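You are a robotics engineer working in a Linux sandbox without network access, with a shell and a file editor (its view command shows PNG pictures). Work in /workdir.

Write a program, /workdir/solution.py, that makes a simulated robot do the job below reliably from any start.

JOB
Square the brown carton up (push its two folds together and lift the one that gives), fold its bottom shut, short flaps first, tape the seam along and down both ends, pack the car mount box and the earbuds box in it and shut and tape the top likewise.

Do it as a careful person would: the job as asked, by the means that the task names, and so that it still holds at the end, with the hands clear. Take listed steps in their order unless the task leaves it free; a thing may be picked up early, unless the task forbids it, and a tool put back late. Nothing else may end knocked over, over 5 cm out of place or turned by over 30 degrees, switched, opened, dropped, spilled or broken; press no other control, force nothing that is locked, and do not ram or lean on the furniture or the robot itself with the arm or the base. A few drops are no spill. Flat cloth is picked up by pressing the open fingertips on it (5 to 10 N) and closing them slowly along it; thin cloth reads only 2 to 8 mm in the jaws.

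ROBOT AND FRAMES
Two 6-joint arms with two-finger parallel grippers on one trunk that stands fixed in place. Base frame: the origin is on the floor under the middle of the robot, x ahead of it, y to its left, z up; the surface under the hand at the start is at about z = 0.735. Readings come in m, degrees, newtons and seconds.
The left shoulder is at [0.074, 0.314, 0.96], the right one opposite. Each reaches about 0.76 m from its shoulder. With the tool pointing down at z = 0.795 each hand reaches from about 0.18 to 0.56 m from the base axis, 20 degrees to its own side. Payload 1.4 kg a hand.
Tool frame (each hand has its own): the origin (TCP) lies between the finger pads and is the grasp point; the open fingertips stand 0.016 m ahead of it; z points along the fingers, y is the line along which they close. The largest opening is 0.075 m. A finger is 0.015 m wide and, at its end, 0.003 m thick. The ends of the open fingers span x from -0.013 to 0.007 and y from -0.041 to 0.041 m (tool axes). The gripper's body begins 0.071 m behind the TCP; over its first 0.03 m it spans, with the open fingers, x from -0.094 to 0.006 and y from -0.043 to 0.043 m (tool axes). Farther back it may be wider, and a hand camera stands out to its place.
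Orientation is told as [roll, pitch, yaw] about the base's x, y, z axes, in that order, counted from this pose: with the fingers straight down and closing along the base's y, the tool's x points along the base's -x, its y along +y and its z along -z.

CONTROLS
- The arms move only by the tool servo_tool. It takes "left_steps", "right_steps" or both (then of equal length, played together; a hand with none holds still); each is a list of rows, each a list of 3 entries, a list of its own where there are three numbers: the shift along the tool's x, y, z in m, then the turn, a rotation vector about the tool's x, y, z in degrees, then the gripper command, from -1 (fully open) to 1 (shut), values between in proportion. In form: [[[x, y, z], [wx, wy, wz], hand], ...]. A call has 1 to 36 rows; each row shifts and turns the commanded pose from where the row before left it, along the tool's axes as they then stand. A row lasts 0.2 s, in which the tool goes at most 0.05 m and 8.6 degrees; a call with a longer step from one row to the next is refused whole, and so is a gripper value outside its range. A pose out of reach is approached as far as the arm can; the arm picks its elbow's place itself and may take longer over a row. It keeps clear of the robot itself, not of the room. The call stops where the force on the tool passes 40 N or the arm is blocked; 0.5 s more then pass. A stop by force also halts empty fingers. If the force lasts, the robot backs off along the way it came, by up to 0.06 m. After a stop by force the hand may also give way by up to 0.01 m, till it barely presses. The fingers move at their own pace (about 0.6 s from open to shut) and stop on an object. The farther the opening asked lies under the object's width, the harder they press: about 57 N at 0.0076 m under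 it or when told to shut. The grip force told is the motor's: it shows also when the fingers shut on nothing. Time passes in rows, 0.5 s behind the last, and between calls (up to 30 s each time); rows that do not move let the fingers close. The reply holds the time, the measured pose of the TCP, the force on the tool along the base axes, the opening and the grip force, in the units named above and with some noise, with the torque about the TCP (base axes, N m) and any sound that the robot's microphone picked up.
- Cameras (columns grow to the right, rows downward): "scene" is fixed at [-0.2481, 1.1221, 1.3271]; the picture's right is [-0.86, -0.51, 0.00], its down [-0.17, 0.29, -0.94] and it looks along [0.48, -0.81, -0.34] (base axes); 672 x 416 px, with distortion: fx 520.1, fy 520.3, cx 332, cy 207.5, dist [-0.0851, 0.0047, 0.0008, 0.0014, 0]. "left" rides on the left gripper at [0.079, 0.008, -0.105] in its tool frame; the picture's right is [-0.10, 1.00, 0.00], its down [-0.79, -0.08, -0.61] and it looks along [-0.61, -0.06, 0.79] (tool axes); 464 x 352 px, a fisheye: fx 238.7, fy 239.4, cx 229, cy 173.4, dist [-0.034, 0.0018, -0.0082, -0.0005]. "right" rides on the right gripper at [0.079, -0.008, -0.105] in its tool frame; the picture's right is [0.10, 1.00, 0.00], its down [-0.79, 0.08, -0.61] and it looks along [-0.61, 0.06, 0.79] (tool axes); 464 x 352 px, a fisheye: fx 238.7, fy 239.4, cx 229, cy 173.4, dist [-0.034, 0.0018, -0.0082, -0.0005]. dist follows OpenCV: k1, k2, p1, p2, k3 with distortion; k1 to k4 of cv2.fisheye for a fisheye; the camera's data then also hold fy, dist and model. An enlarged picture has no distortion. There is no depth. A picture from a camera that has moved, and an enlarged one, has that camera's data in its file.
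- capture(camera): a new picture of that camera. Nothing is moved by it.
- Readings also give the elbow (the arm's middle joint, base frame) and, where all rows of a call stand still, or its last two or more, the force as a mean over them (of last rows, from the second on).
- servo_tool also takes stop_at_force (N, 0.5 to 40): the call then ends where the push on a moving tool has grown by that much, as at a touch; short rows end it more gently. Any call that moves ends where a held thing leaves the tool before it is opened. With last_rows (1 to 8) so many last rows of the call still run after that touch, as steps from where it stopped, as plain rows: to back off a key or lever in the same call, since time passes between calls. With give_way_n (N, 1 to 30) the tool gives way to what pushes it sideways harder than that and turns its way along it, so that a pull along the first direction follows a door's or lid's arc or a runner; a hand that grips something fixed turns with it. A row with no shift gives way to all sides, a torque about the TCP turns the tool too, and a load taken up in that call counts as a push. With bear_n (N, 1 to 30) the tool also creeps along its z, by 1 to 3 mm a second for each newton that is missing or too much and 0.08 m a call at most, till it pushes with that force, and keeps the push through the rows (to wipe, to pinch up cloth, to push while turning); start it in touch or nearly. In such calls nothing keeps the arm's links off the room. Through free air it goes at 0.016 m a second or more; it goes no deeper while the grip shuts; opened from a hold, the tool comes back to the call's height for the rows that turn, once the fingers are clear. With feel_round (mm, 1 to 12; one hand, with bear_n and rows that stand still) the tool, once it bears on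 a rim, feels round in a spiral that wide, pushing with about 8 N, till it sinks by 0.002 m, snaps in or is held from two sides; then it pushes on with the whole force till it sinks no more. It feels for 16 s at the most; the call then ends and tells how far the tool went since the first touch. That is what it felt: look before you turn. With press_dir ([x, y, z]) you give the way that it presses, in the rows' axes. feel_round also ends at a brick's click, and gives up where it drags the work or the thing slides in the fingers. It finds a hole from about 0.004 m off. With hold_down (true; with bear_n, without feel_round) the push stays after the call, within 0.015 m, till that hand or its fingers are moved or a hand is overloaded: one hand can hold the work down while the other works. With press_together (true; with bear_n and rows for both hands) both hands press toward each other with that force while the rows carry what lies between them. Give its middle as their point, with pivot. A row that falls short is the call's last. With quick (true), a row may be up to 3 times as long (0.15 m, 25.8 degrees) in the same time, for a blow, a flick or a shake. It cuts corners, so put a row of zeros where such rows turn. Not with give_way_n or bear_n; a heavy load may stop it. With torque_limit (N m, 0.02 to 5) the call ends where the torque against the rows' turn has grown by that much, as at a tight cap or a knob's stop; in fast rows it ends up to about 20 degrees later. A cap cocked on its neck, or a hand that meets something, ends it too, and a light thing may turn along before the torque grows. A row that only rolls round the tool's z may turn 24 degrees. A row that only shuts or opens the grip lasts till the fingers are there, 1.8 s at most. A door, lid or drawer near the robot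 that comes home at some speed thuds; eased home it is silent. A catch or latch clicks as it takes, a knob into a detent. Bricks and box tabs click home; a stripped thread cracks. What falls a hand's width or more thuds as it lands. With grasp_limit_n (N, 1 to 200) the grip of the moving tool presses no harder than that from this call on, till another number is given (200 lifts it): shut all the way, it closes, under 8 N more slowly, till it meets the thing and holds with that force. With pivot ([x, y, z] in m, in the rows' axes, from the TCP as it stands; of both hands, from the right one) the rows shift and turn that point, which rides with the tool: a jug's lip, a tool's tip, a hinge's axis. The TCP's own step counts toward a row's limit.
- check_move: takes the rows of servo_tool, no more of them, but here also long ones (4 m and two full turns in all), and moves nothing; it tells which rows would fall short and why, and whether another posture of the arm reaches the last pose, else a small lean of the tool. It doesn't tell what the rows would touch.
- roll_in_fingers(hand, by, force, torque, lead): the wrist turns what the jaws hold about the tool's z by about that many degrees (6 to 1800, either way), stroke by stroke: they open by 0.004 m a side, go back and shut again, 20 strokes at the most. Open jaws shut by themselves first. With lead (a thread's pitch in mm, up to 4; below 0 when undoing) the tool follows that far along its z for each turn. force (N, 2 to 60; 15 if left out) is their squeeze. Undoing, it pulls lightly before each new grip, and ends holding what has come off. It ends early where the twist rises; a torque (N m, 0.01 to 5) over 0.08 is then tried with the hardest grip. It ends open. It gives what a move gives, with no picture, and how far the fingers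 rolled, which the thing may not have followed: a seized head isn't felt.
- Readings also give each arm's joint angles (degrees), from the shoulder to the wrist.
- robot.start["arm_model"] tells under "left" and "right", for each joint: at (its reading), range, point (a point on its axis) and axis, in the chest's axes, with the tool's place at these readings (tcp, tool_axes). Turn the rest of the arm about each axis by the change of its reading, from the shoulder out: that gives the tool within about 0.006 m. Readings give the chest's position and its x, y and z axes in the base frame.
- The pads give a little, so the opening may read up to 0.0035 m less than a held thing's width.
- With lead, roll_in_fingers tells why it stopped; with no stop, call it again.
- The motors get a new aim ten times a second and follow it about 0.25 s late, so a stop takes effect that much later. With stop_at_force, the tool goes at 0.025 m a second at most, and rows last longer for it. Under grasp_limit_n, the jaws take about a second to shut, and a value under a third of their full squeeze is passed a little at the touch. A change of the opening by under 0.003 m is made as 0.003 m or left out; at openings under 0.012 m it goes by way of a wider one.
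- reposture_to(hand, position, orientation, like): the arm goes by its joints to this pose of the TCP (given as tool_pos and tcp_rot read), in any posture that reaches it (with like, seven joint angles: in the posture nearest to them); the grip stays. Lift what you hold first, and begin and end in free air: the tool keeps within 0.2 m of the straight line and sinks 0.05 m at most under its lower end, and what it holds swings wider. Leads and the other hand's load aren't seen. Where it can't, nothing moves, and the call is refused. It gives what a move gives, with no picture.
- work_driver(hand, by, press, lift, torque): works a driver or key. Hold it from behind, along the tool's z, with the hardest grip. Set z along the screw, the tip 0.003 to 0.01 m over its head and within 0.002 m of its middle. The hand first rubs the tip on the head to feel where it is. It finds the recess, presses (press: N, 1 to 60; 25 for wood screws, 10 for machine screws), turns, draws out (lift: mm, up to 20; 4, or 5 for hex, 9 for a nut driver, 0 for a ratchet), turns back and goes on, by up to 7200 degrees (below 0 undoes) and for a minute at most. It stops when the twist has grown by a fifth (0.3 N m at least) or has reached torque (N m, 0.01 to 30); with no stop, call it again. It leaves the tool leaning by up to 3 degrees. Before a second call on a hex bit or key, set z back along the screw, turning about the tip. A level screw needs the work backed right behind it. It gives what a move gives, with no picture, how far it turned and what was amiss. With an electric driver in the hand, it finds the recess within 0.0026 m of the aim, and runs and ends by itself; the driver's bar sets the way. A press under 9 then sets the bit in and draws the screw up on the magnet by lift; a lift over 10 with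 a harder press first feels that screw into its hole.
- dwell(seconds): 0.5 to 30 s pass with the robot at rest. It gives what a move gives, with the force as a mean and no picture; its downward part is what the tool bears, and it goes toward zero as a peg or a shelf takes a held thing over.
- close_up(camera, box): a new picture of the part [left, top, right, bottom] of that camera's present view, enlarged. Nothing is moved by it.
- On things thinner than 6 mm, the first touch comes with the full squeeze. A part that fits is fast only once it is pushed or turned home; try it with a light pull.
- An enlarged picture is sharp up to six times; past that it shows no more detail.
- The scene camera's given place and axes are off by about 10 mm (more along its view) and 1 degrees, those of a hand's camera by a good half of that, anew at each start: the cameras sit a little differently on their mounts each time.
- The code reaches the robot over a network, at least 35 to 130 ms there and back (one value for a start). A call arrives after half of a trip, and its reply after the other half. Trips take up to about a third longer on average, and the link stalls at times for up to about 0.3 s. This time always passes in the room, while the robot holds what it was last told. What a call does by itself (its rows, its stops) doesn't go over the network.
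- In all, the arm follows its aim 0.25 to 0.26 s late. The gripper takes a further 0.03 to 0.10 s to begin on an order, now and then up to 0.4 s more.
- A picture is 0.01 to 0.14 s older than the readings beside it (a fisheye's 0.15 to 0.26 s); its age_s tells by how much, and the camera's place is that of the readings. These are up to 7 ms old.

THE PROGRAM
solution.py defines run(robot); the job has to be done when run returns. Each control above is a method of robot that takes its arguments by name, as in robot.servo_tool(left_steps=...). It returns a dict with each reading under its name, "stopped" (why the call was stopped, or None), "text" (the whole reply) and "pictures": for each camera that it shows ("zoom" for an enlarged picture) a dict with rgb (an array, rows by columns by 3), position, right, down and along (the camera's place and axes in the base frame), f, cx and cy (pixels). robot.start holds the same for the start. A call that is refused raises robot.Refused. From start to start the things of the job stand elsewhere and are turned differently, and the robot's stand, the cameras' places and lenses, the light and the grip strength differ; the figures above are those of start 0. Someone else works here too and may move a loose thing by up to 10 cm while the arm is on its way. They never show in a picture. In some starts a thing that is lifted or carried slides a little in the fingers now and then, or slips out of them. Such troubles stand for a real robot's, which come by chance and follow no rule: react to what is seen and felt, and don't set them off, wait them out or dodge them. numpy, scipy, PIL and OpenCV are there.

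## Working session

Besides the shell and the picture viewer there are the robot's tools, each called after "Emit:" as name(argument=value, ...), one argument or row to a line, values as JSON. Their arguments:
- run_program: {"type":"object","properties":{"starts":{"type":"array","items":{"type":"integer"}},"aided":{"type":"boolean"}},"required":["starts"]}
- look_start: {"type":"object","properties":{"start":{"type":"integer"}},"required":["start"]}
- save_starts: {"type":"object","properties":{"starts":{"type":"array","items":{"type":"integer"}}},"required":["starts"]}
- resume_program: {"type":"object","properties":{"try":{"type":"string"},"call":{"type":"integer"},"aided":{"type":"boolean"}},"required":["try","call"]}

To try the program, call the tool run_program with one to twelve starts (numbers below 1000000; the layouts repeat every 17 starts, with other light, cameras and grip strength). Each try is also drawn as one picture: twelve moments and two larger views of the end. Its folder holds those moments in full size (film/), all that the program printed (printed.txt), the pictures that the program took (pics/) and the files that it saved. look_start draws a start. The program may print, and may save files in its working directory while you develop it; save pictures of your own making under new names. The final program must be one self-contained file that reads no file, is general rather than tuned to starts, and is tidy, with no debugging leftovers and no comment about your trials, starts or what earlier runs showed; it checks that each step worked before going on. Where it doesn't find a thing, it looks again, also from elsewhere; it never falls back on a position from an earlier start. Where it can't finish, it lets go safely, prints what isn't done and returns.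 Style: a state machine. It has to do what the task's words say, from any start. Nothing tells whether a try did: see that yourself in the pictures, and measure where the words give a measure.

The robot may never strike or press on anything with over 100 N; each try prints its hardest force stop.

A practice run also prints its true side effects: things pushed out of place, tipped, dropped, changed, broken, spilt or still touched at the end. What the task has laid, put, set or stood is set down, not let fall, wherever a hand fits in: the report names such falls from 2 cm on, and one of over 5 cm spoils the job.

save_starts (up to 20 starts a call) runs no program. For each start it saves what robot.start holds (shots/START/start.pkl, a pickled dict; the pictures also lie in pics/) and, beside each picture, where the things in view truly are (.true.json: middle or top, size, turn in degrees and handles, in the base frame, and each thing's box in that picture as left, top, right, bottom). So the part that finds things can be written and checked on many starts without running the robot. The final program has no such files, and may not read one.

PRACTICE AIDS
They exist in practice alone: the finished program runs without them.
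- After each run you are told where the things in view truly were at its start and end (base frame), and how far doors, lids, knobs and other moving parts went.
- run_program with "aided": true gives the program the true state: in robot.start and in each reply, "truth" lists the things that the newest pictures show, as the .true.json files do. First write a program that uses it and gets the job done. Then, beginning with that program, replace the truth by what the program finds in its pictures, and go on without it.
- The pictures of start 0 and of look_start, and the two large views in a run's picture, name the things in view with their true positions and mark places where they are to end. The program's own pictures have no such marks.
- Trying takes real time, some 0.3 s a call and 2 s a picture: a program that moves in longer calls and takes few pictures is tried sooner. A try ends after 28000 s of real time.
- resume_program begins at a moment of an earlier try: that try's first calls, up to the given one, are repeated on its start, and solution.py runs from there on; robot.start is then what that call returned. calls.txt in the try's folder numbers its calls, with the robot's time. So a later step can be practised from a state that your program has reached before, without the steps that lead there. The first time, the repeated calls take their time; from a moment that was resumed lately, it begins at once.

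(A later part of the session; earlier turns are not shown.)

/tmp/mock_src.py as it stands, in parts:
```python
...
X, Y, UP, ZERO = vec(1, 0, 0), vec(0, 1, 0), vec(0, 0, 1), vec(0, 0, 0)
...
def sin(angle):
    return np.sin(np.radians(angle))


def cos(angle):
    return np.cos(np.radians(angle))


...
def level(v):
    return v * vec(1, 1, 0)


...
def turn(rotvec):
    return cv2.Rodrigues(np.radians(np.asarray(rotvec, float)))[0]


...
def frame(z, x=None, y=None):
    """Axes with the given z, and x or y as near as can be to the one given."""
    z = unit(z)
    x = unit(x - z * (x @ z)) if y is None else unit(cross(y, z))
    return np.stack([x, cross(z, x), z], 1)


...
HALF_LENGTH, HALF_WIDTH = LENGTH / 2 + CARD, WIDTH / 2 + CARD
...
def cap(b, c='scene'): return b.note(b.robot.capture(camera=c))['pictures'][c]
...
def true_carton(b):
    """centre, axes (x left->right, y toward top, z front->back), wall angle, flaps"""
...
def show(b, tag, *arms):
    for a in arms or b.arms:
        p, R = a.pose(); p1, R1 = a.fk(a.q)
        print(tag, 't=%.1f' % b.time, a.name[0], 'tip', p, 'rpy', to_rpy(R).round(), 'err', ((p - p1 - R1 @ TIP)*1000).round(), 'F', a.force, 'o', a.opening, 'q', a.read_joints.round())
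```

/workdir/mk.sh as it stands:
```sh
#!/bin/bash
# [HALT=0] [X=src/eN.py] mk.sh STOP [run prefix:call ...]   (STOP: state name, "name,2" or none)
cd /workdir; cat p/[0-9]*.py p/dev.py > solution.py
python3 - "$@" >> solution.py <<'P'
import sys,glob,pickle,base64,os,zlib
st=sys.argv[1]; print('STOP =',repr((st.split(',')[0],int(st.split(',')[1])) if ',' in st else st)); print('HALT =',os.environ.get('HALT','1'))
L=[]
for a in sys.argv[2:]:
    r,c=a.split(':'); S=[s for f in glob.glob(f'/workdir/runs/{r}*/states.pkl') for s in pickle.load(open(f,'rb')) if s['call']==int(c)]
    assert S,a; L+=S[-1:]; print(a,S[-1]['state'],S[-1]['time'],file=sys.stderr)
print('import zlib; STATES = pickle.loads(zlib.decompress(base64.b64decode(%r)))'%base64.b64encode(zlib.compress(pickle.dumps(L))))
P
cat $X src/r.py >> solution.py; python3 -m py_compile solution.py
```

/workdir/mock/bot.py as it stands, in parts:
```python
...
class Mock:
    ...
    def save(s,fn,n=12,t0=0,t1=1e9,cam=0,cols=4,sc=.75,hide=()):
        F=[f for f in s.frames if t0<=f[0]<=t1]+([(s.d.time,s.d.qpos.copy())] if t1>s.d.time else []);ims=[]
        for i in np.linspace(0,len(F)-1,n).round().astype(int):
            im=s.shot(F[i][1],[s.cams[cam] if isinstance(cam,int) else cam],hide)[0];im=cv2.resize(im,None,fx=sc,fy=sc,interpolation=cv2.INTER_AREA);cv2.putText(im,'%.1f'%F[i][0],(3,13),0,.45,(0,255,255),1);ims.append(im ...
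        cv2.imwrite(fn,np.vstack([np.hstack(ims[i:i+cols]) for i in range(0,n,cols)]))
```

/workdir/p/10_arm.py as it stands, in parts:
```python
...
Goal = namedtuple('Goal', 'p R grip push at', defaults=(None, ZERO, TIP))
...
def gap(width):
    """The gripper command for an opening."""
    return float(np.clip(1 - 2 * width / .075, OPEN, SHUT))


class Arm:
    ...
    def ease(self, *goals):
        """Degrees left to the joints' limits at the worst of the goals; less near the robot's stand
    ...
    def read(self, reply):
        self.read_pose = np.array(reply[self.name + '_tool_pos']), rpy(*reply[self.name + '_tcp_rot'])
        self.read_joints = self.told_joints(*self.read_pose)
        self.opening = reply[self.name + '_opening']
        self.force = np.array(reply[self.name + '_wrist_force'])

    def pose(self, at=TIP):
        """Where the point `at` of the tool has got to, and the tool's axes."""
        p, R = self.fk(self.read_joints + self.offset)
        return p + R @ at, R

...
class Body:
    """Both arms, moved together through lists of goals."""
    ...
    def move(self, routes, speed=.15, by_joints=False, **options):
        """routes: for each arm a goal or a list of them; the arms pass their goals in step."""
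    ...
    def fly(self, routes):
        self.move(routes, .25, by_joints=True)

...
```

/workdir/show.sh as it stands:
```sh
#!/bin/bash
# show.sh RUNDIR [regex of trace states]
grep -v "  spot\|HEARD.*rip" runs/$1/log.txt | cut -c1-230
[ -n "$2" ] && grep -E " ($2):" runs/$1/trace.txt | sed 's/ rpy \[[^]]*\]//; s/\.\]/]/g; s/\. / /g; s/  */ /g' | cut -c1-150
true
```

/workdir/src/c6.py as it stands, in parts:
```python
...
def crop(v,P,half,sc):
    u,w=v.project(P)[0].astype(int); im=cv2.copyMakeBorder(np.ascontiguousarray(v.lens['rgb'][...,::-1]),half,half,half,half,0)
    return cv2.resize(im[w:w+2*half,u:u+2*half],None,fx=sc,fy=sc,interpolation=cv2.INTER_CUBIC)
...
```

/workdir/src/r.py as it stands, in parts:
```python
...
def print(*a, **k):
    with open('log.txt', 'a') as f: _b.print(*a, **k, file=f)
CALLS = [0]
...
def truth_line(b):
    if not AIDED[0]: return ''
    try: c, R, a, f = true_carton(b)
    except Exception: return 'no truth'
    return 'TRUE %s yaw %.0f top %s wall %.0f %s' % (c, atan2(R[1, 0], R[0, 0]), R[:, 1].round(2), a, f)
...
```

Emit:
resume_program(
  try="066_start3",
  call=277,
  aided=true,
)

```text
start 3: the program ran to its end; ended at 499 s after 10 calls; force stops 0; side effects: none; picture: runs/067_start3/film.png
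truly, at the start (base frame, m): brown carton middle [0.328, -0.148, 0.743], turned -90.0 degrees; car mount box middle [0.257, 0.044, 0.765], turned -131.0 degrees; brown carton inside top [0.284, -0.148, 0.819], turned -90.0 degrees; earbuds box middle [0.46, 0.151, 0.757], turned 121.0 degrees; brown carton back wall middle [0.329, -0.298, 0.752], turned to 178.0 degrees (shut 90.0, open 0.0); packing board middle [0.378, -0.223, 0.738], turned -90.0 degrees; brown carton back bottom flap middle [0.24, -0.298, 0.752], turned to 0.0 degrees (shut 90.0, open 0.0); brown carton back top flap middle [0.417, -0.297, 0.752], turned to 0.0 degrees (shut 90.0, open 0.0); brown carton left wall middle [0.328, -0.113, 0.749], turned to 2.0 degrees (shut 90.0, open 0.0); brown carton front bottom flap middle [0.24, -0.148, 0.743], turned to 0.0 degrees (shut 90.0, open 0.0); brown carton front top flap middle [0.417, -0.148, 0.743], turned to 0.0 degrees (shut 90.0, open 0.0); brown carton left bottom flap middle [0.243, -0.113, 0.749], turned to 0.0 degrees (shut 90.0, open 0.0); brown carton left top flap middle [0.413, -0.112, 0.749], turned to 0.0 degrees (shut 90.0, open 0.0); short pink lead middle [0.419, 0.588, 0.737]; narrow pink plug middle [0.502, 0.569, 0.739], turned -90.0 degrees; short blue lead middle [0.419, 0.673, 0.737]
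truly, at the end (base frame, m): car mount box middle [0.243, 0.14, 0.765], turned -30.0 degrees; brown carton inside top [0.457, 0.024, 0.912], turned 93.0 degrees; earbuds box middle [0.462, 0.219, 0.757], turned 86.0 degrees; brown carton right bottom flap middle [0.451, 0.1, 0.914], turned to 90.7 degrees (shut 90.0, open 0.0); brown carton left bottom flap middle [0.463, -0.047, 0.914], turned to 90.1 degrees (shut 90.0, open 0.0); brown carton back bottom flap middle [0.418, 0.028, 0.918], turned to 90.3 degrees (shut 90.0, open 0.0); brown carton right wall middle [0.451, 0.139, 0.867], turned to 87.6 degrees (shut 90.0, open 0.0); brown carton left wall middle [0.463, -0.085, 0.867], turned to 87.6 degrees (shut 90.0, open 0.0); brown carton back wall middle [0.38, 0.025, 0.867], turned to 92.4 degrees (shut 90.0, open 0.0); brown carton front bottom flap middle [0.496, 0.026, 0.918], turned to 90.3 degrees (shut 90.0, open 0.0); brown carton left top flap middle [0.463, -0.085, 0.783], turned to -0.4 degrees (shut 90.0, open 0.0); brown carton right top flap middle [0.451, 0.138, 0.783], turned to 0.4 degrees (shut 90.0, open 0.0); brown carton back top flap middle [0.382, 0.026, 0.779], turned to 2.9 degrees (shut 90.0, open 0.0); packing board middle [0.379, -0.223, 0.738], turned -90.0 degrees; red tape gun middle [0.426, -0.361, 0.77], turned 55.0 degrees
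truly, parts that move: brown carton back wall turns from 90 (shut) to 0 (open) degrees: 178 at the start, 92.4 to 178 on the way, 92.4 at the end; brown carton back bottom flap turns from 90 (shut) to 0 (open) degrees: 0 at the start, 0 to 90.4 on the way, 90.3 at the end; brown carton back top flap turns from 90 (shut) to 0 (open) degrees: 0 at the start, -2.4 to 2.9 on the way, 2.9 at the end; brown carton left wall turns from 90 (shut) to 0 (open) degrees: 2 at the start, 2 to 87.6 on the way, 87.6 at the end; brown carton front bottom flap turns from 90 (shut) to 0 (open) degrees: 0 at the start, 0 to 90.4 on the way, 90.3 at the end; brown carton front top flap turns from 90 (shut) to 0 (open) degrees: 0 at the start, 0 to 3.6 on the way, 0.2 at the end; brown carton left bottom flap turns from 90 (shut) to 0 (open) degrees: 0 at the start, 0 to 90.9 on the way, 90.1 at the end; brown carton left top flap turns from 90 (shut) to 0 (open) degrees: 0 at the start, -0.4 to 0 on the way, -0.4 at the end
```

```bash
cd /workdir && ./show.sh 067_start3 "turn_over"
```

```text
== turn_over t=480 call 277
  see #287 q=0.80 (0.456 0.026 yaw -87 sh 92 UP (90, 97, 90, 97)) 1.6s TRUE [0.457 0.027 0.867] yaw 93 top [ 0.  0. -1.] wall 88 {'kb': 90, 'kt': 3, 'fb': 90, 'lb': 90, 'rb': 91}
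TROUBLE t=498 call 287 the carton did not tip over
#278 t=483 turn_over:1423 l n=9 p [0.448 0.121 0.967] err [-1 -2 -1] rot [0 0 0] F [ 5 -1 0] o 0.055 L5/1
#278 t=483 turn_over:1423 r n=9 p [ 0.427 -0.204 0.967] err [ 0 -1 -0] rot [-0 -0 0] F [ 4 0 -0] o 0.055 L5/1
#279 t=484 turn_over:1424 l n=5 p [0.444 0.101 0.844] err [-4 -2 -4] rot [ 0 0 -0] F [-0 2 2] o 0.055 L4/0
#279 t=484 turn_over:1424 r n=5 p [ 0.426 -0.187 0.846] err [-2 -3 -1] rot [-0 -0 0] F [ 0 -2 4] o 0.055 L4/0
#280 t=485 turn_over:1425 l n=1 p [0.445 0.103 0.844] err [-3 -0 -4] rot [0 0 0] F [-2 1 2] o 0.055 L4/0
#280 t=485 turn_over:1425 r n=1 p [ 0.426 -0.184 0.845] err [-3 -1 -3] rot [ 0 1 -0] F [-0 -1 1] o 0.055 L2/0
#281 t=487 turn_over:1426 l n=7 p [0.448 0.074 0.853] err [ 2 -3 5] rot [-1 -1 -1] F [-1 10 1] o 0.055 L43/10
#281 t=487 turn_over:1426 r n=7 p [ 0.43 -0.153 0.849] err [-0 5 2] rot [ 1 -0 1] F [ -1 -10 1] o 0.055 L41/10
#282 t=493 turn_over:1429 l n=22 p [0.396 0.138 0.844] err [1 0 5] rot [-0 1 1] F [0 8 0] o 0.055 L31/8
#282 t=493 turn_over:1429 r n=22 p [ 0.438 -0.085 0.916] err [43 13 76] rot [ 12 -10 -4] F [ -0 -18 20] o 0.054 L76/11
#283 t=495 turn_over:1430 l n=7 p [0.393 0.144 0.818] err [-2 6 2] rot [0 1 1] F [2 1 2] o 0.055 L5/0
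#283 t=495 turn_over:1430 r n=7 p [ 0.387 -0.093 0.831] err [-8 5 14] rot [ 1 4 -1] F [1 0 0] o 0.055 L20/4
#284 t=497 turn_over:1431 l n=6 p [0.412 0.178 0.963] err [0 3 4] rot [ 0 -1 0] F [5 1 0] o 0.055 L5/0
#284 t=497 turn_over:1431 r n=6 p [ 0.402 -0.175 0.964] err [-3 -4 4] rot [-0 -1 0] F [0 1 0] o 0.055 L3/0
```

View /workdir/runs/067_start3/film.png

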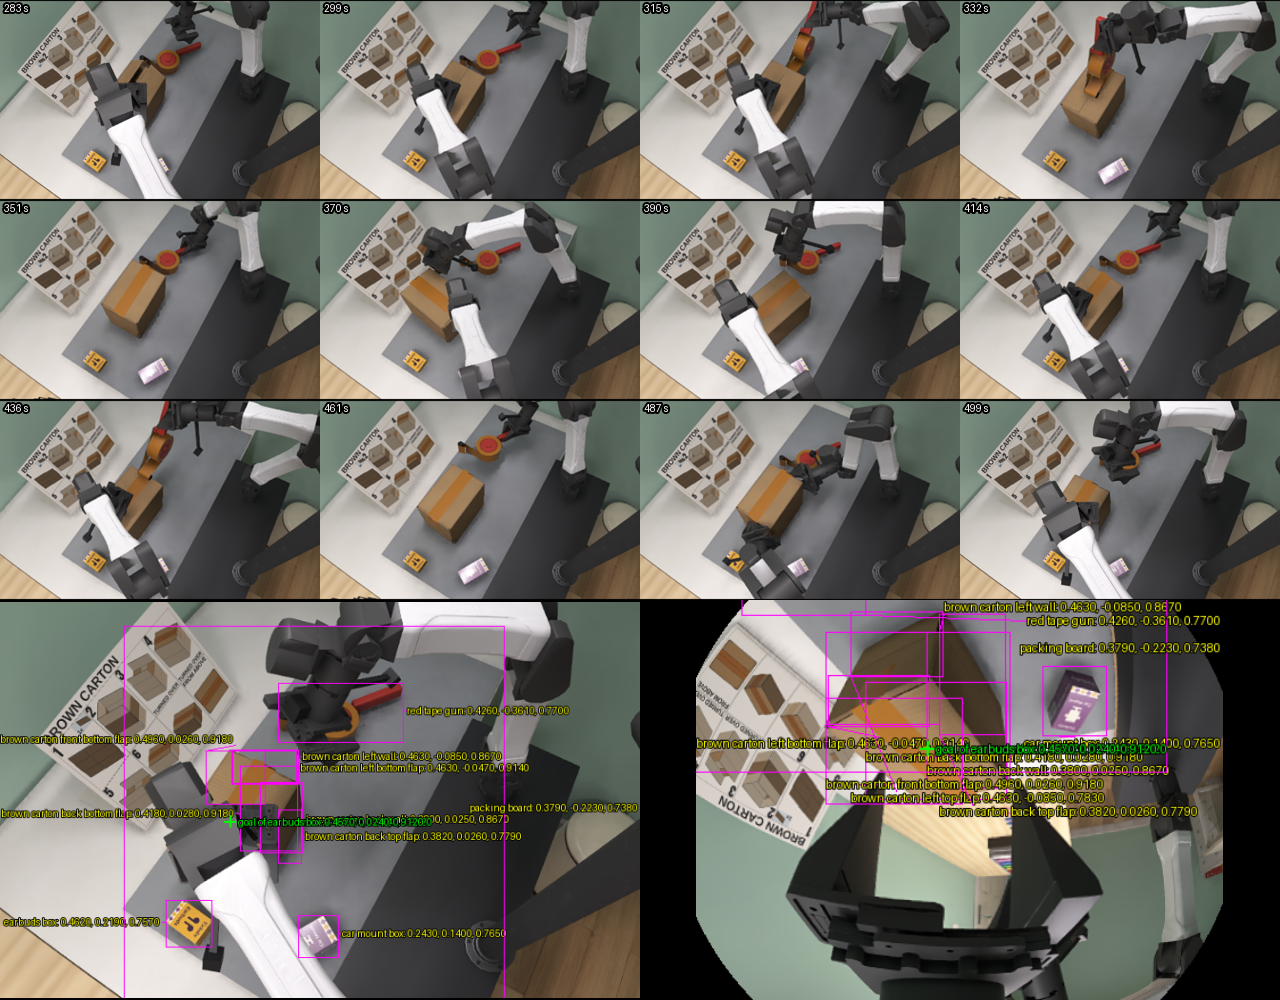

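```bash
cd /workdir && cat > src/split.py <<'E'

import sys as _sys2
SPLIT = '%s'
_move0 = Body.move
def _split_move(self, routes, *a, **k):
    f = _sys2._getframe(1)
    while f.f_code.co_name in ('move', 'fly', '_dev_move', 'insist'): f = f.f_back
    if f.f_code.co_name not in SPLIT.split('|') or k.get('by_joints'): return _move0(self, routes, *a, **k)
    routes = {arm: [r] if isinstance(r, Goal) else r for arm, r in routes.items()}
    for i in range(max(map(len, routes.values()))):
        _move0(self, {arm: r[min(i, len(r) - 1)] for arm, r in routes.items()}, *a, **k)
        cap(self); print('   step #%%d' %% CALLS[0], f.f_lineno, i, truth_line(self), ' '.join('%%s %%s F%%s' %% (arm.name[0], arm.pose()[0], arm.force.round()) for arm in routes))
Body.move = _split_move
E
cat > split.sh <<'E'
#!/bin/bash
python3 -c "import sys; print(open('/workdir/src/split.py').read() % sys.argv[1])" "$1" > /workdir/src/split_now.py
E
chmod +x split.sh; ./split.sh turn_over; X=src/split_now.py ./mk.sh pack 066_start3:277
```

```text
066_start3:277 turn_over 480.1
```

Emit:
resume_program(
  try="066_start3",
  call=277,
  aided=true,
)

```text
start 3: the program ran to its end; ended at 508 s after 35 calls; force stops 0; side effects: none; picture: runs/068_start3/film.png
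truly, at the start (base frame, m): brown carton middle [0.328, -0.148, 0.743], turned -90.0 degrees; car mount box middle [0.257, 0.044, 0.765], turned -131.0 degrees; brown carton inside top [0.284, -0.148, 0.819], turned -90.0 degrees; earbuds box middle [0.46, 0.151, 0.757], turned 121.0 degrees; brown carton back wall middle [0.329, -0.298, 0.752], turned to 178.0 degrees (shut 90.0, open 0.0); packing board middle [0.378, -0.223, 0.738], turned -90.0 degrees; brown carton back bottom flap middle [0.24, -0.298, 0.752], turned to 0.0 degrees (shut 90.0, open 0.0); brown carton back top flap middle [0.417, -0.297, 0.752], turned to 0.0 degrees (shut 90.0, open 0.0); brown carton left wall middle [0.328, -0.113, 0.749], turned to 2.0 degrees (shut 90.0, open 0.0); brown carton front bottom flap middle [0.24, -0.148, 0.743], turned to 0.0 degrees (shut 90.0, open 0.0); brown carton front top flap middle [0.417, -0.148, 0.743], turned to 0.0 degrees (shut 90.0, open 0.0); brown carton left bottom flap middle [0.243, -0.113, 0.749], turned to 0.0 degrees (shut 90.0, open 0.0); brown carton left top flap middle [0.413, -0.112, 0.749], turned to 0.0 degrees (shut 90.0, open 0.0); short pink lead middle [0.419, 0.588, 0.737]; narrow pink plug middle [0.502, 0.569, 0.739], turned -90.0 degrees; short blue lead middle [0.419, 0.673, 0.737]
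truly, at the end (base frame, m): car mount box middle [0.243, 0.14, 0.765], turned -30.0 degrees; brown carton inside top [0.44, 0.015, 0.912], turned 94.0 degrees; earbuds box middle [0.462, 0.219, 0.757], turned 86.0 degrees; brown carton left bottom flap middle [0.446, -0.055, 0.914], turned to 90.0 degrees (shut 90.0, open 0.0); brown carton right bottom flap middle [0.434, 0.092, 0.914], turned to 90.4 degrees (shut 90.0, open 0.0); brown carton back bottom flap middle [0.401, 0.019, 0.918], turned to 90.2 degrees (shut 90.0, open 0.0); brown carton left wall middle [0.447, -0.093, 0.867], turned to 87.6 degrees (shut 90.0, open 0.0); brown carton right wall middle [0.433, 0.13, 0.867], turned to 87.6 degrees (shut 90.0, open 0.0); brown carton back wall middle [0.363, 0.016, 0.867], turned to 92.4 degrees (shut 90.0, open 0.0); brown carton front bottom flap middle [0.479, 0.018, 0.918], turned to 90.3 degrees (shut 90.0, open 0.0); brown carton left top flap middle [0.447, -0.093, 0.783], turned to 0.0 degrees (shut 90.0, open 0.0); brown carton right top flap middle [0.433, 0.13, 0.783], turned to 0.1 degrees (shut 90.0, open 0.0); brown carton back top flap middle [0.364, 0.016, 0.779], turned to 1.5 degrees (shut 90.0, open 0.0); packing board middle [0.379, -0.223, 0.738], turned -90.0 degrees; red tape gun middle [0.426, -0.361, 0.77], turned 55.0 degrees
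truly, parts that move: brown carton back wall turns from 90 (shut) to 0 (open) degrees: 178 at the start, 92.4 to 178 on the way, 92.4 at the end; brown carton back bottom flap turns from 90 (shut) to 0 (open) degrees: 0 at the start, 0 to 90.3 on the way, 90.2 at the end; brown carton back top flap turns from 90 (shut) to 0 (open) degrees: 0 at the start, -0.3 to 3.8 on the way, 1.5 at the end; brown carton left wall turns from 90 (shut) to 0 (open) degrees: 2 at the start, 2 to 87.6 on the way, 87.6 at the end; brown carton front bottom flap turns from 90 (shut) to 0 (open) degrees: 0 at the start, 0 to 90.3 on the way, 90.3 at the end; brown carton front top flap turns from 90 (shut) to 0 (open) degrees: 0 at the start, 0 to 0 on the way, 0 at the end; brown carton left bottom flap turns from 90 (shut) to 0 (open) degrees: 0 at the start, 0 to 90.4 on the way, 90 at the end; brown carton left top flap turns from 90 (shut) to 0 (open) degrees: 0 at the start, 0 to 0 on the way, 0 at the end
```

```bash
cd /workdir && ./show.sh 068_start3 | sed "s/{.*}//"; grep -E "^#(29[0-9]|30[0-9])" runs/068_start3/trace.txt | sed 's/\.\]/]/g; s/\. / /g; s/  */ /g' | cut -c1-170; ls runs/068_start3/pics | tail -20
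```

```text
== turn_over t=480 call 277
   step #280 1424 0 TRUE [ 0.438 -0.04   0.867] yaw 87 top [-0.  0. -1.] wall 88  l [0.444 0.101 0.844] F[0. 1. 3.] r [ 0.427 -0.187  0.847] F[ 1. -2.  3.]
   step #283 1426 0 TRUE [ 0.438 -0.04   0.867] yaw 87 top [-0.  0. -1.] wall 88  l [0.451 0.078 0.852] F[-1.  1.  2.] r [ 0.431 -0.157  0.848] F[-1. -1.  3.]
   step #285 1426 1 TRUE [ 0.44  -0.039  0.867] yaw 88 top [-0.  0. -1.] wall 88  l [0.449 0.075 0.852] F[1. 2. 0.] r [ 0.431 -0.155  0.848] F[-0. -4. -4.]
   step #287 1426 2 TRUE [ 0.441 -0.039  0.867] yaw 88 top [-0. -0. -1.] wall 88  l [0.448 0.073 0.853] F[-1. 11.  1.] r [ 0.431 -0.153  0.849] F[-1. -8. -5.]
   step #289 1429 0 TRUE [ 0.441 -0.039  0.867] yaw 88 top [-0. -0. -1.] wall 88  l [0.448 0.074 0.873] F[ 0.  9. -3.] r [ 0.432 -0.153  0.873] F[-1. -9. -5.]
   step #291 1429 1 TRUE [ 0.445 -0.023  0.867] yaw 91 top [-0. -0. -1.] wall 88  l [0.431 0.09  0.898] F[ 1.  8. -2.] r [ 0.422 -0.138  0.893] F[ 1. -9. -3.]
   step #293 1429 2 TRUE [ 0.448 -0.011  0.867] yaw 91 top [-0. -0. -1.] wall 88  l [0.422 0.102 0.9  ] F[-3.  7. -1.] r [ 0.42  -0.125  0.9  ] F[ -4. -10.  -0.]
   step #295 1429 3 TRUE [ 0.447 -0.007  0.867] yaw 90 top [-0. -0. -1.] wall 88  l [0.422 0.107 0.906] F[-4.  8.  6.] r [ 0.402 -0.119  0.868] F[ -5. -10.  -2.]
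   step #297 1429 4 TRUE [0.446 0.005 0.867] yaw 92 top [-0. -0. -1.] wall 88  l [0.408 0.118 0.891] F[-3.  7.  9.] r [ 0.401 -0.109  0.845] F[ -5. -15.   6.]
   step #299 1430 0 TRUE [0.447 0.005 0.867] yaw 92 top [-0. -0. -1.] wall 88  l [0.408 0.118 0.888] F[ 3. 15. 16.] r [ 0.408 -0.108  0.835] F[ -3. -18.   9.]
   step #301 1430 1 TRUE [0.447 0.005 0.867] yaw 93 top [-0. -0. -1.] wall 88  l [0.406 0.119 0.888] F[ 0.  9. 16.] r [ 0.408 -0.109  0.834] F[ -4. -12.   8.]
   step #303 1430 2 TRUE [0.44  0.018 0.867] yaw 94 top [-0. -0. -1.] wall 88  l [0.391 0.131 0.826] F[ 4.  2. -1.] r [ 0.396 -0.101  0.819] F[ 1. -3.  2.]
   step #305 1430 3 TRUE [0.44  0.018 0.867] yaw 94 top [-0. -0. -1.] wall 88  l [0.391 0.139 0.816] F[1. 0. 0.] r [ 0.393 -0.102  0.811] F[-3.  0.  1.]
   step #307 1431 0 TRUE [0.44  0.018 0.867] yaw 94 top [-0. -0. -1.] wall 88  l [0.396 0.158 0.824] F[-1. -1. -2.] r [ 0.396 -0.116  0.819] F[ 1. -0. -2.]
   step #309 1431 1 TRUE [0.44  0.018 0.867] yaw 94 top [-0. -0. -1.] wall 88  l [0.413 0.176 0.964] F[ 4.  1. -0.] r [ 0.402 -0.169  0.961] F[-0.  1. -1.]
  see #312 q=0.81 (0.439 0.017 yaw -86 sh 93 UP (90, 97, 90, 97)) 1.6s TRUE [0.44  0.018 0.867] yaw 94 top [-0. -0. -1.] wall 88 
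TROUBLE t=507 call 312 the carton did not tip over
#290 t=492 _split_move:1589 l n=5 p [0.431 0.09 0.898] rpy [ 52 -39 -132] err [-2 -3 7] rot [-1 -0 -2] F [ 1 8 -2] o 0.055 L39/8
#290 t=492 _split_move:1589 r n=5 p [ 0.422 -0.138 0.893] rpy [-52 -38 126] err [1 5 2] rot [ 0 -1 1] F [ 1 -9 -3] o 0.055 L44/9
#292 t=494 _split_move:1589 l n=5 p [0.422 0.102 0.9 ] rpy [ 26 -50 -113] err [ 1 -5 9] rot [-2 -1 -1] F [-3 7 -1] o 0.055 L30/7
#292 t=494 _split_move:1589 r n=5 p [ 0.42 -0.125 0.9 ] rpy [-28 -48 110] err [7 3 9] rot [ 0 -3 1] F [ -4 -10 -0] o 0.055 L40/9
#294 t=496 _split_move:1589 l n=5 p [0.422 0.107 0.906] rpy [ -6 -58 -87] err [ 14 -16 34] rot [-7 -4 -1] F [-4 8 6] o 0.055 L22/4
#294 t=496 _split_move:1589 r n=5 p [ 0.402 -0.119 0.868] rpy [ 13 -48 79] err [-2 -7 -5] rot [-2 1 -0] F [ -5 -10 -2] o 0.055 L49/11
#296 t=498 _split_move:1589 l n=5 p [0.408 0.118 0.891] rpy [-53 -49 -44] err [ 13 -20 52] rot [-10 1 6] F [-3 7 9] o 0.055 L33/4
#296 t=498 _split_move:1589 r n=5 p [ 0.401 -0.109 0.845] rpy [ 39 -42 62] err [ 6 -11 6] rot [-2 -2 1] F [ -5 -15 6] o 0.055 L48/9
#298 t=499 _split_move:1589 l n=4 p [0.408 0.118 0.888] rpy [-58 -49 -39] err [ 13 -20 72] rot [-12 3 8] F [ 3 15 16] o 0.056 L56/7
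#298 t=499 _split_move:1589 r n=4 p [ 0.408 -0.108 0.835] rpy [ 38 -45 62] err [ 13 -10 19] rot [ 0 -4 0] F [ -3 -18 9] o 0.054 L50/8
#300 t=500 _split_move:1589 l n=1 p [0.406 0.119 0.888] rpy [-58 -49 -39] err [ 11 -19 71] rot [-12 4 8] F [ 0 9 16] o 0.056 L62/11
#300 t=500 _split_move:1589 r n=1 p [ 0.408 -0.109 0.834] rpy [ 38 -45 62] err [ 13 -11 17] rot [ 0 -4 0] F [ -4 -12 8] o 0.055 L38/5
#302 t=501 _split_move:1589 l n=1 p [0.391 0.131 0.826] rpy [-49 -43 -52] err [-4 -6 10] rot [-3 3 2] F [ 4 2 -1] o 0.055 L6/2
#302 t=501 _split_move:1589 r n=1 p [ 0.396 -0.101 0.819] rpy [ 42 -42 59] err [ 1 -4 2] rot [-0 0 0] F [ 1 -3 2] o 0.055 L14/1
#304 t=502 _split_move:1589 l n=1 p [0.391 0.139 0.816] rpy [-45 -41 -56] err [-4 2 -0] rot [-0 2 1] F [1 0 0] o 0.055 L3/0
#304 t=502 _split_move:1589 r n=1 p [ 0.393 -0.102 0.811] rpy [ 43 -41 58] err [-2 -4 -5] rot [-1 1 0] F [-3 0 1] o 0.055 L6/0
#306 t=503 _split_move:1589 l n=1 p [0.396 0.158 0.824] rpy [-44 -42 -57] err [ 1 -1 -0] rot [-0 1 0] F [-1 -1 -2] o 0.055 L8/0
#306 t=503 _split_move:1589 r n=1 p [ 0.396 -0.116 0.819] rpy [ 42 -41 59] err [ 1 2 -5] rot [-1 0 1] F [ 1 -0 -2] o 0.055 L10/1
#308 t=505 _split_move:1589 l n=5 p [0.413 0.176 0.964] rpy [ -4 -51 -88] err [1 1 5] rot [-0 -0 0] F [ 4 1 -0] o 0.055 L7/1
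#308 t=505 _split_move:1589 r n=5 p [ 0.402 -0.169 0.961] rpy [ 5 -50 86] err [-2 3 1] rot [-1 -0 1] F [-0 1 -1] o 0.055 L5/0
339_scene.json
339_scene.png
341_scene.json
341_scene.png
343_scene.json
343_scene.png
345_scene.json
345_scene.png
347_scene.json
347_scene.png
349_scene.json
349_scene.png
351_scene.json
351_scene.png
353_scene.json
353_scene.png
355_left.json
355_left.png
356_right.json
356_right.png
```

```bash
cd /workdir; python3 - <<'E'
from PIL import Image
import glob
fs=sorted(glob.glob('runs/068_start3/pics/*_scene.png'))
print(len(fs), fs[-16:])
ims=[Image.open(f) for f in fs[-13:-5]]
W=Image.new('RGB',(4*400,2*400))
for i,im in enumerate(ims): W.paste(im.crop((200,150,400,350)).resize((400,400),Image.LANCZOS),(i%4*400,i//4*400))
W.save('v/a.png')
E
```

```text
15 ['runs/068_start3/pics/324_scene.png', 'runs/068_start3/pics/327_scene.png', 'runs/068_start3/pics/329_scene.png', 'runs/068_start3/pics/331_scene.png', 'runs/068_start3/pics/333_scene.png', 'runs/068_start3/pics/335_scene.png', 'runs/068_start3/pics/337_scene.png', 'runs/068_start3/pics/339_scene.png', 'runs/068_start3/pics/341_scene.png', 'runs/068_start3/pics/343_scene.png', 'runs/068_start3/pics/345_scene.png', 'runs/068_start3/pics/347_scene.png', 'runs/068_start3/pics/349_scene.png', 'runs/068_start3/pics/351_scene.png', 'runs/068_start3/pics/353_scene.png']
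```

View /workdir/v/a.png

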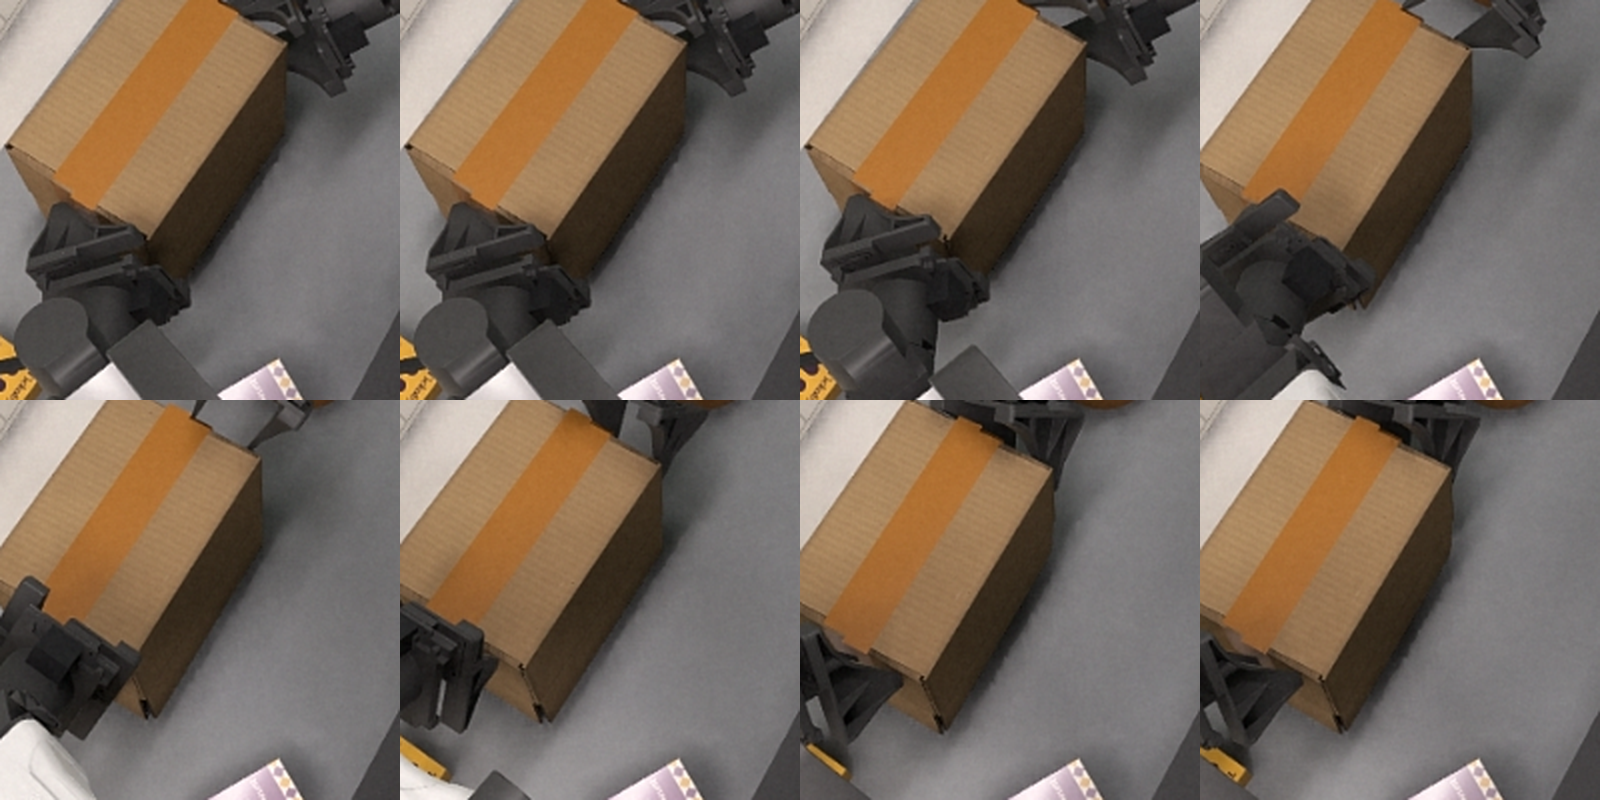

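```bash
cd /workdir && cat > src/e70.py <<'E'

def experiment(job):
    self = job; b = job.body
    def clamp(arm, height, force, lean, width, share=0, off=.004):
        u = carton.left
        inward, way = -u * arm.side, turn(u * (90 * share - 60)) @ -UP
        centre = level(carton.centre) + UP * height
        return Goal(centre - inward * (HALF_LENGTH + off), frame(inward * sin(lean) + way * cos(lean), x=-inward), gap(width), inward * force)
    carton = job.carton; z = .852
    b.fly({arm: clamp(arm, z + .12, 0, 51, .055, off=.05) for arm in self.arms})
    for force, lean, width, share in ((9, 51, 0, 0), (16, 51, .055, 0), (9, 62, .055, 0), (9, 62, 0, 0), (9, 62, .055, .5), (9, 40, .055, .5), (22, 55, .055, 0)):
        k = dict(lean=lean, width=width, share=share)
        print('--', force, k, [round(arm.ease(clamp(arm, z, 0, **k))) for arm in self.arms])
        try:
            b.move({arm: clamp(arm, z, 0, off=.025, **k) for arm in self.arms})
            b.move({arm: [clamp(arm, z, 0, **k), clamp(arm, z, force, **k)] for arm in self.arms}, .04)
            cap(b); print(truth_line(b)[:70]); show(b, ' clamp')
            b.move({arm: clamp(arm, z + .025, force, **k) for arm in self.arms}, .04)
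            cap(b); print(truth_line(b)[:70]); show(b, ' lift')
            b.move({arm: [clamp(arm, z, force, **k), clamp(arm, z, 0, **k), clamp(arm, z, 0, off=.025, **k)] for arm in self.arms}, .04)
        except Trouble as t: print('TROUBLE', t)
        c = true_carton(b)[0]; carton = carton._replace(x=c[0], y=c[1])
E
X=src/e70.py ./mk.sh pack 066_start3:277
```

```text
066_start3:277 turn_over 480.1
```

Emit:
resume_program(
  try="066_start3",
  call=277,
  aided=true,
)

```text
start 3: the program ran to its end; ended at 539 s after 43 calls; force stops 0; side effects: none; picture: runs/069_start3/film.png
truly, at the start (base frame, m): brown carton middle [0.328, -0.148, 0.743], turned -90.0 degrees; car mount box middle [0.257, 0.044, 0.765], turned -131.0 degrees; brown carton inside top [0.284, -0.148, 0.819], turned -90.0 degrees; earbuds box middle [0.46, 0.151, 0.757], turned 121.0 degrees; brown carton back wall middle [0.329, -0.298, 0.752], turned to 178.0 degrees (shut 90.0, open 0.0); packing board middle [0.378, -0.223, 0.738], turned -90.0 degrees; brown carton back bottom flap middle [0.24, -0.298, 0.752], turned to 0.0 degrees (shut 90.0, open 0.0); brown carton back top flap middle [0.417, -0.297, 0.752], turned to 0.0 degrees (shut 90.0, open 0.0); brown carton left wall middle [0.328, -0.113, 0.749], turned to 2.0 degrees (shut 90.0, open 0.0); brown carton front bottom flap middle [0.24, -0.148, 0.743], turned to 0.0 degrees (shut 90.0, open 0.0); brown carton front top flap middle [0.417, -0.148, 0.743], turned to 0.0 degrees (shut 90.0, open 0.0); brown carton left bottom flap middle [0.243, -0.113, 0.749], turned to 0.0 degrees (shut 90.0, open 0.0); brown carton left top flap middle [0.413, -0.112, 0.749], turned to 0.0 degrees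 (shut 90.0, open 0.0); short pink lead middle [0.419, 0.588, 0.737]; narrow pink plug middle [0.502, 0.569, 0.739], turned -90.0 degrees; short blue lead middle [0.419, 0.673, 0.737]
truly, at the end (base frame, m): brown carton middle [0.514, -0.051, 0.867], turned 89.0 degrees; car mount box middle [0.243, 0.14, 0.765], turned -30.0 degrees; brown carton inside top [0.437, -0.049, 0.912], turned 89.0 degrees; earbuds box middle [0.462, 0.219, 0.757], turned 86.0 degrees; brown carton left wall middle [0.435, -0.158, 0.867], turned to 87.6 degrees (shut 90.0, open 0.0); brown carton right wall middle [0.439, 0.065, 0.867], turned to 87.6 degrees (shut 90.0, open 0.0); brown carton right top flap middle [0.44, 0.065, 0.783], turned to 0.0 degrees (shut 90.0, open 0.0); brown carton left top flap middle [0.435, -0.158, 0.783], turned to -0.0 degrees (shut 90.0, open 0.0); brown carton left bottom flap middle [0.437, -0.12, 0.914], turned to 90.4 degrees (shut 90.0, open 0.0); brown carton right bottom flap middle [0.437, 0.027, 0.914], turned to 90.8 degrees (shut 90.0, open 0.0); packing board middle [0.379, -0.223, 0.738], turned -90.0 degrees; brown carton back bottom flap middle [0.399, -0.043, 0.918], turned to 90.1 degrees (shut 90.0, open 0.0); brown carton back wall middle [0.361, -0.042, 0.867], turned to 92.4 degrees (shut 90.0, open 0.0); brown carton front bottom flap middle [0.476, -0.05, 0.918], turned to 90.2 degrees (shut 90.0, open 0.0); red tape gun middle [0.426, -0.361, 0.77], turned 55.0 degrees; brown carton back top flap middle [0.36, -0.042, 0.779], turned to -0.6 degrees (shut 90.0, open 0.0)
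truly, parts that move: brown carton back wall turns from 90 (shut) to 0 (open) degrees: 178 at the start, 92.4 to 178 on the way, 92.4 at the end; brown carton back bottom flap turns from 90 (shut) to 0 (open) degrees: 0 at the start, 0 to 90.3 on the way, 90.1 at the end; brown carton back top flap turns from 90 (shut) to 0 (open) degrees: 0 at the start, -0.6 to 0 on the way, -0.6 at the end; brown carton left wall turns from 90 (shut) to 0 (open) degrees: 2 at the start, 2 to 87.6 on the way, 87.6 at the end; brown carton front bottom flap turns from 90 (shut) to 0 (open) degrees: 0 at the start, 0 to 90.3 on the way, 90.2 at the end; brown carton front top flap turns from 90 (shut) to 0 (open) degrees: 0 at the start, 0 to 0 on the way, 0 at the end; brown carton left bottom flap turns from 90 (shut) to 0 (open) degrees: 0 at the start, 0 to 90.4 on the way, 90.4 at the end; brown carton left top flap turns from 90 (shut) to 0 (open) degrees: 0 at the start, 0 to 0 on the way, -0 at the end
```

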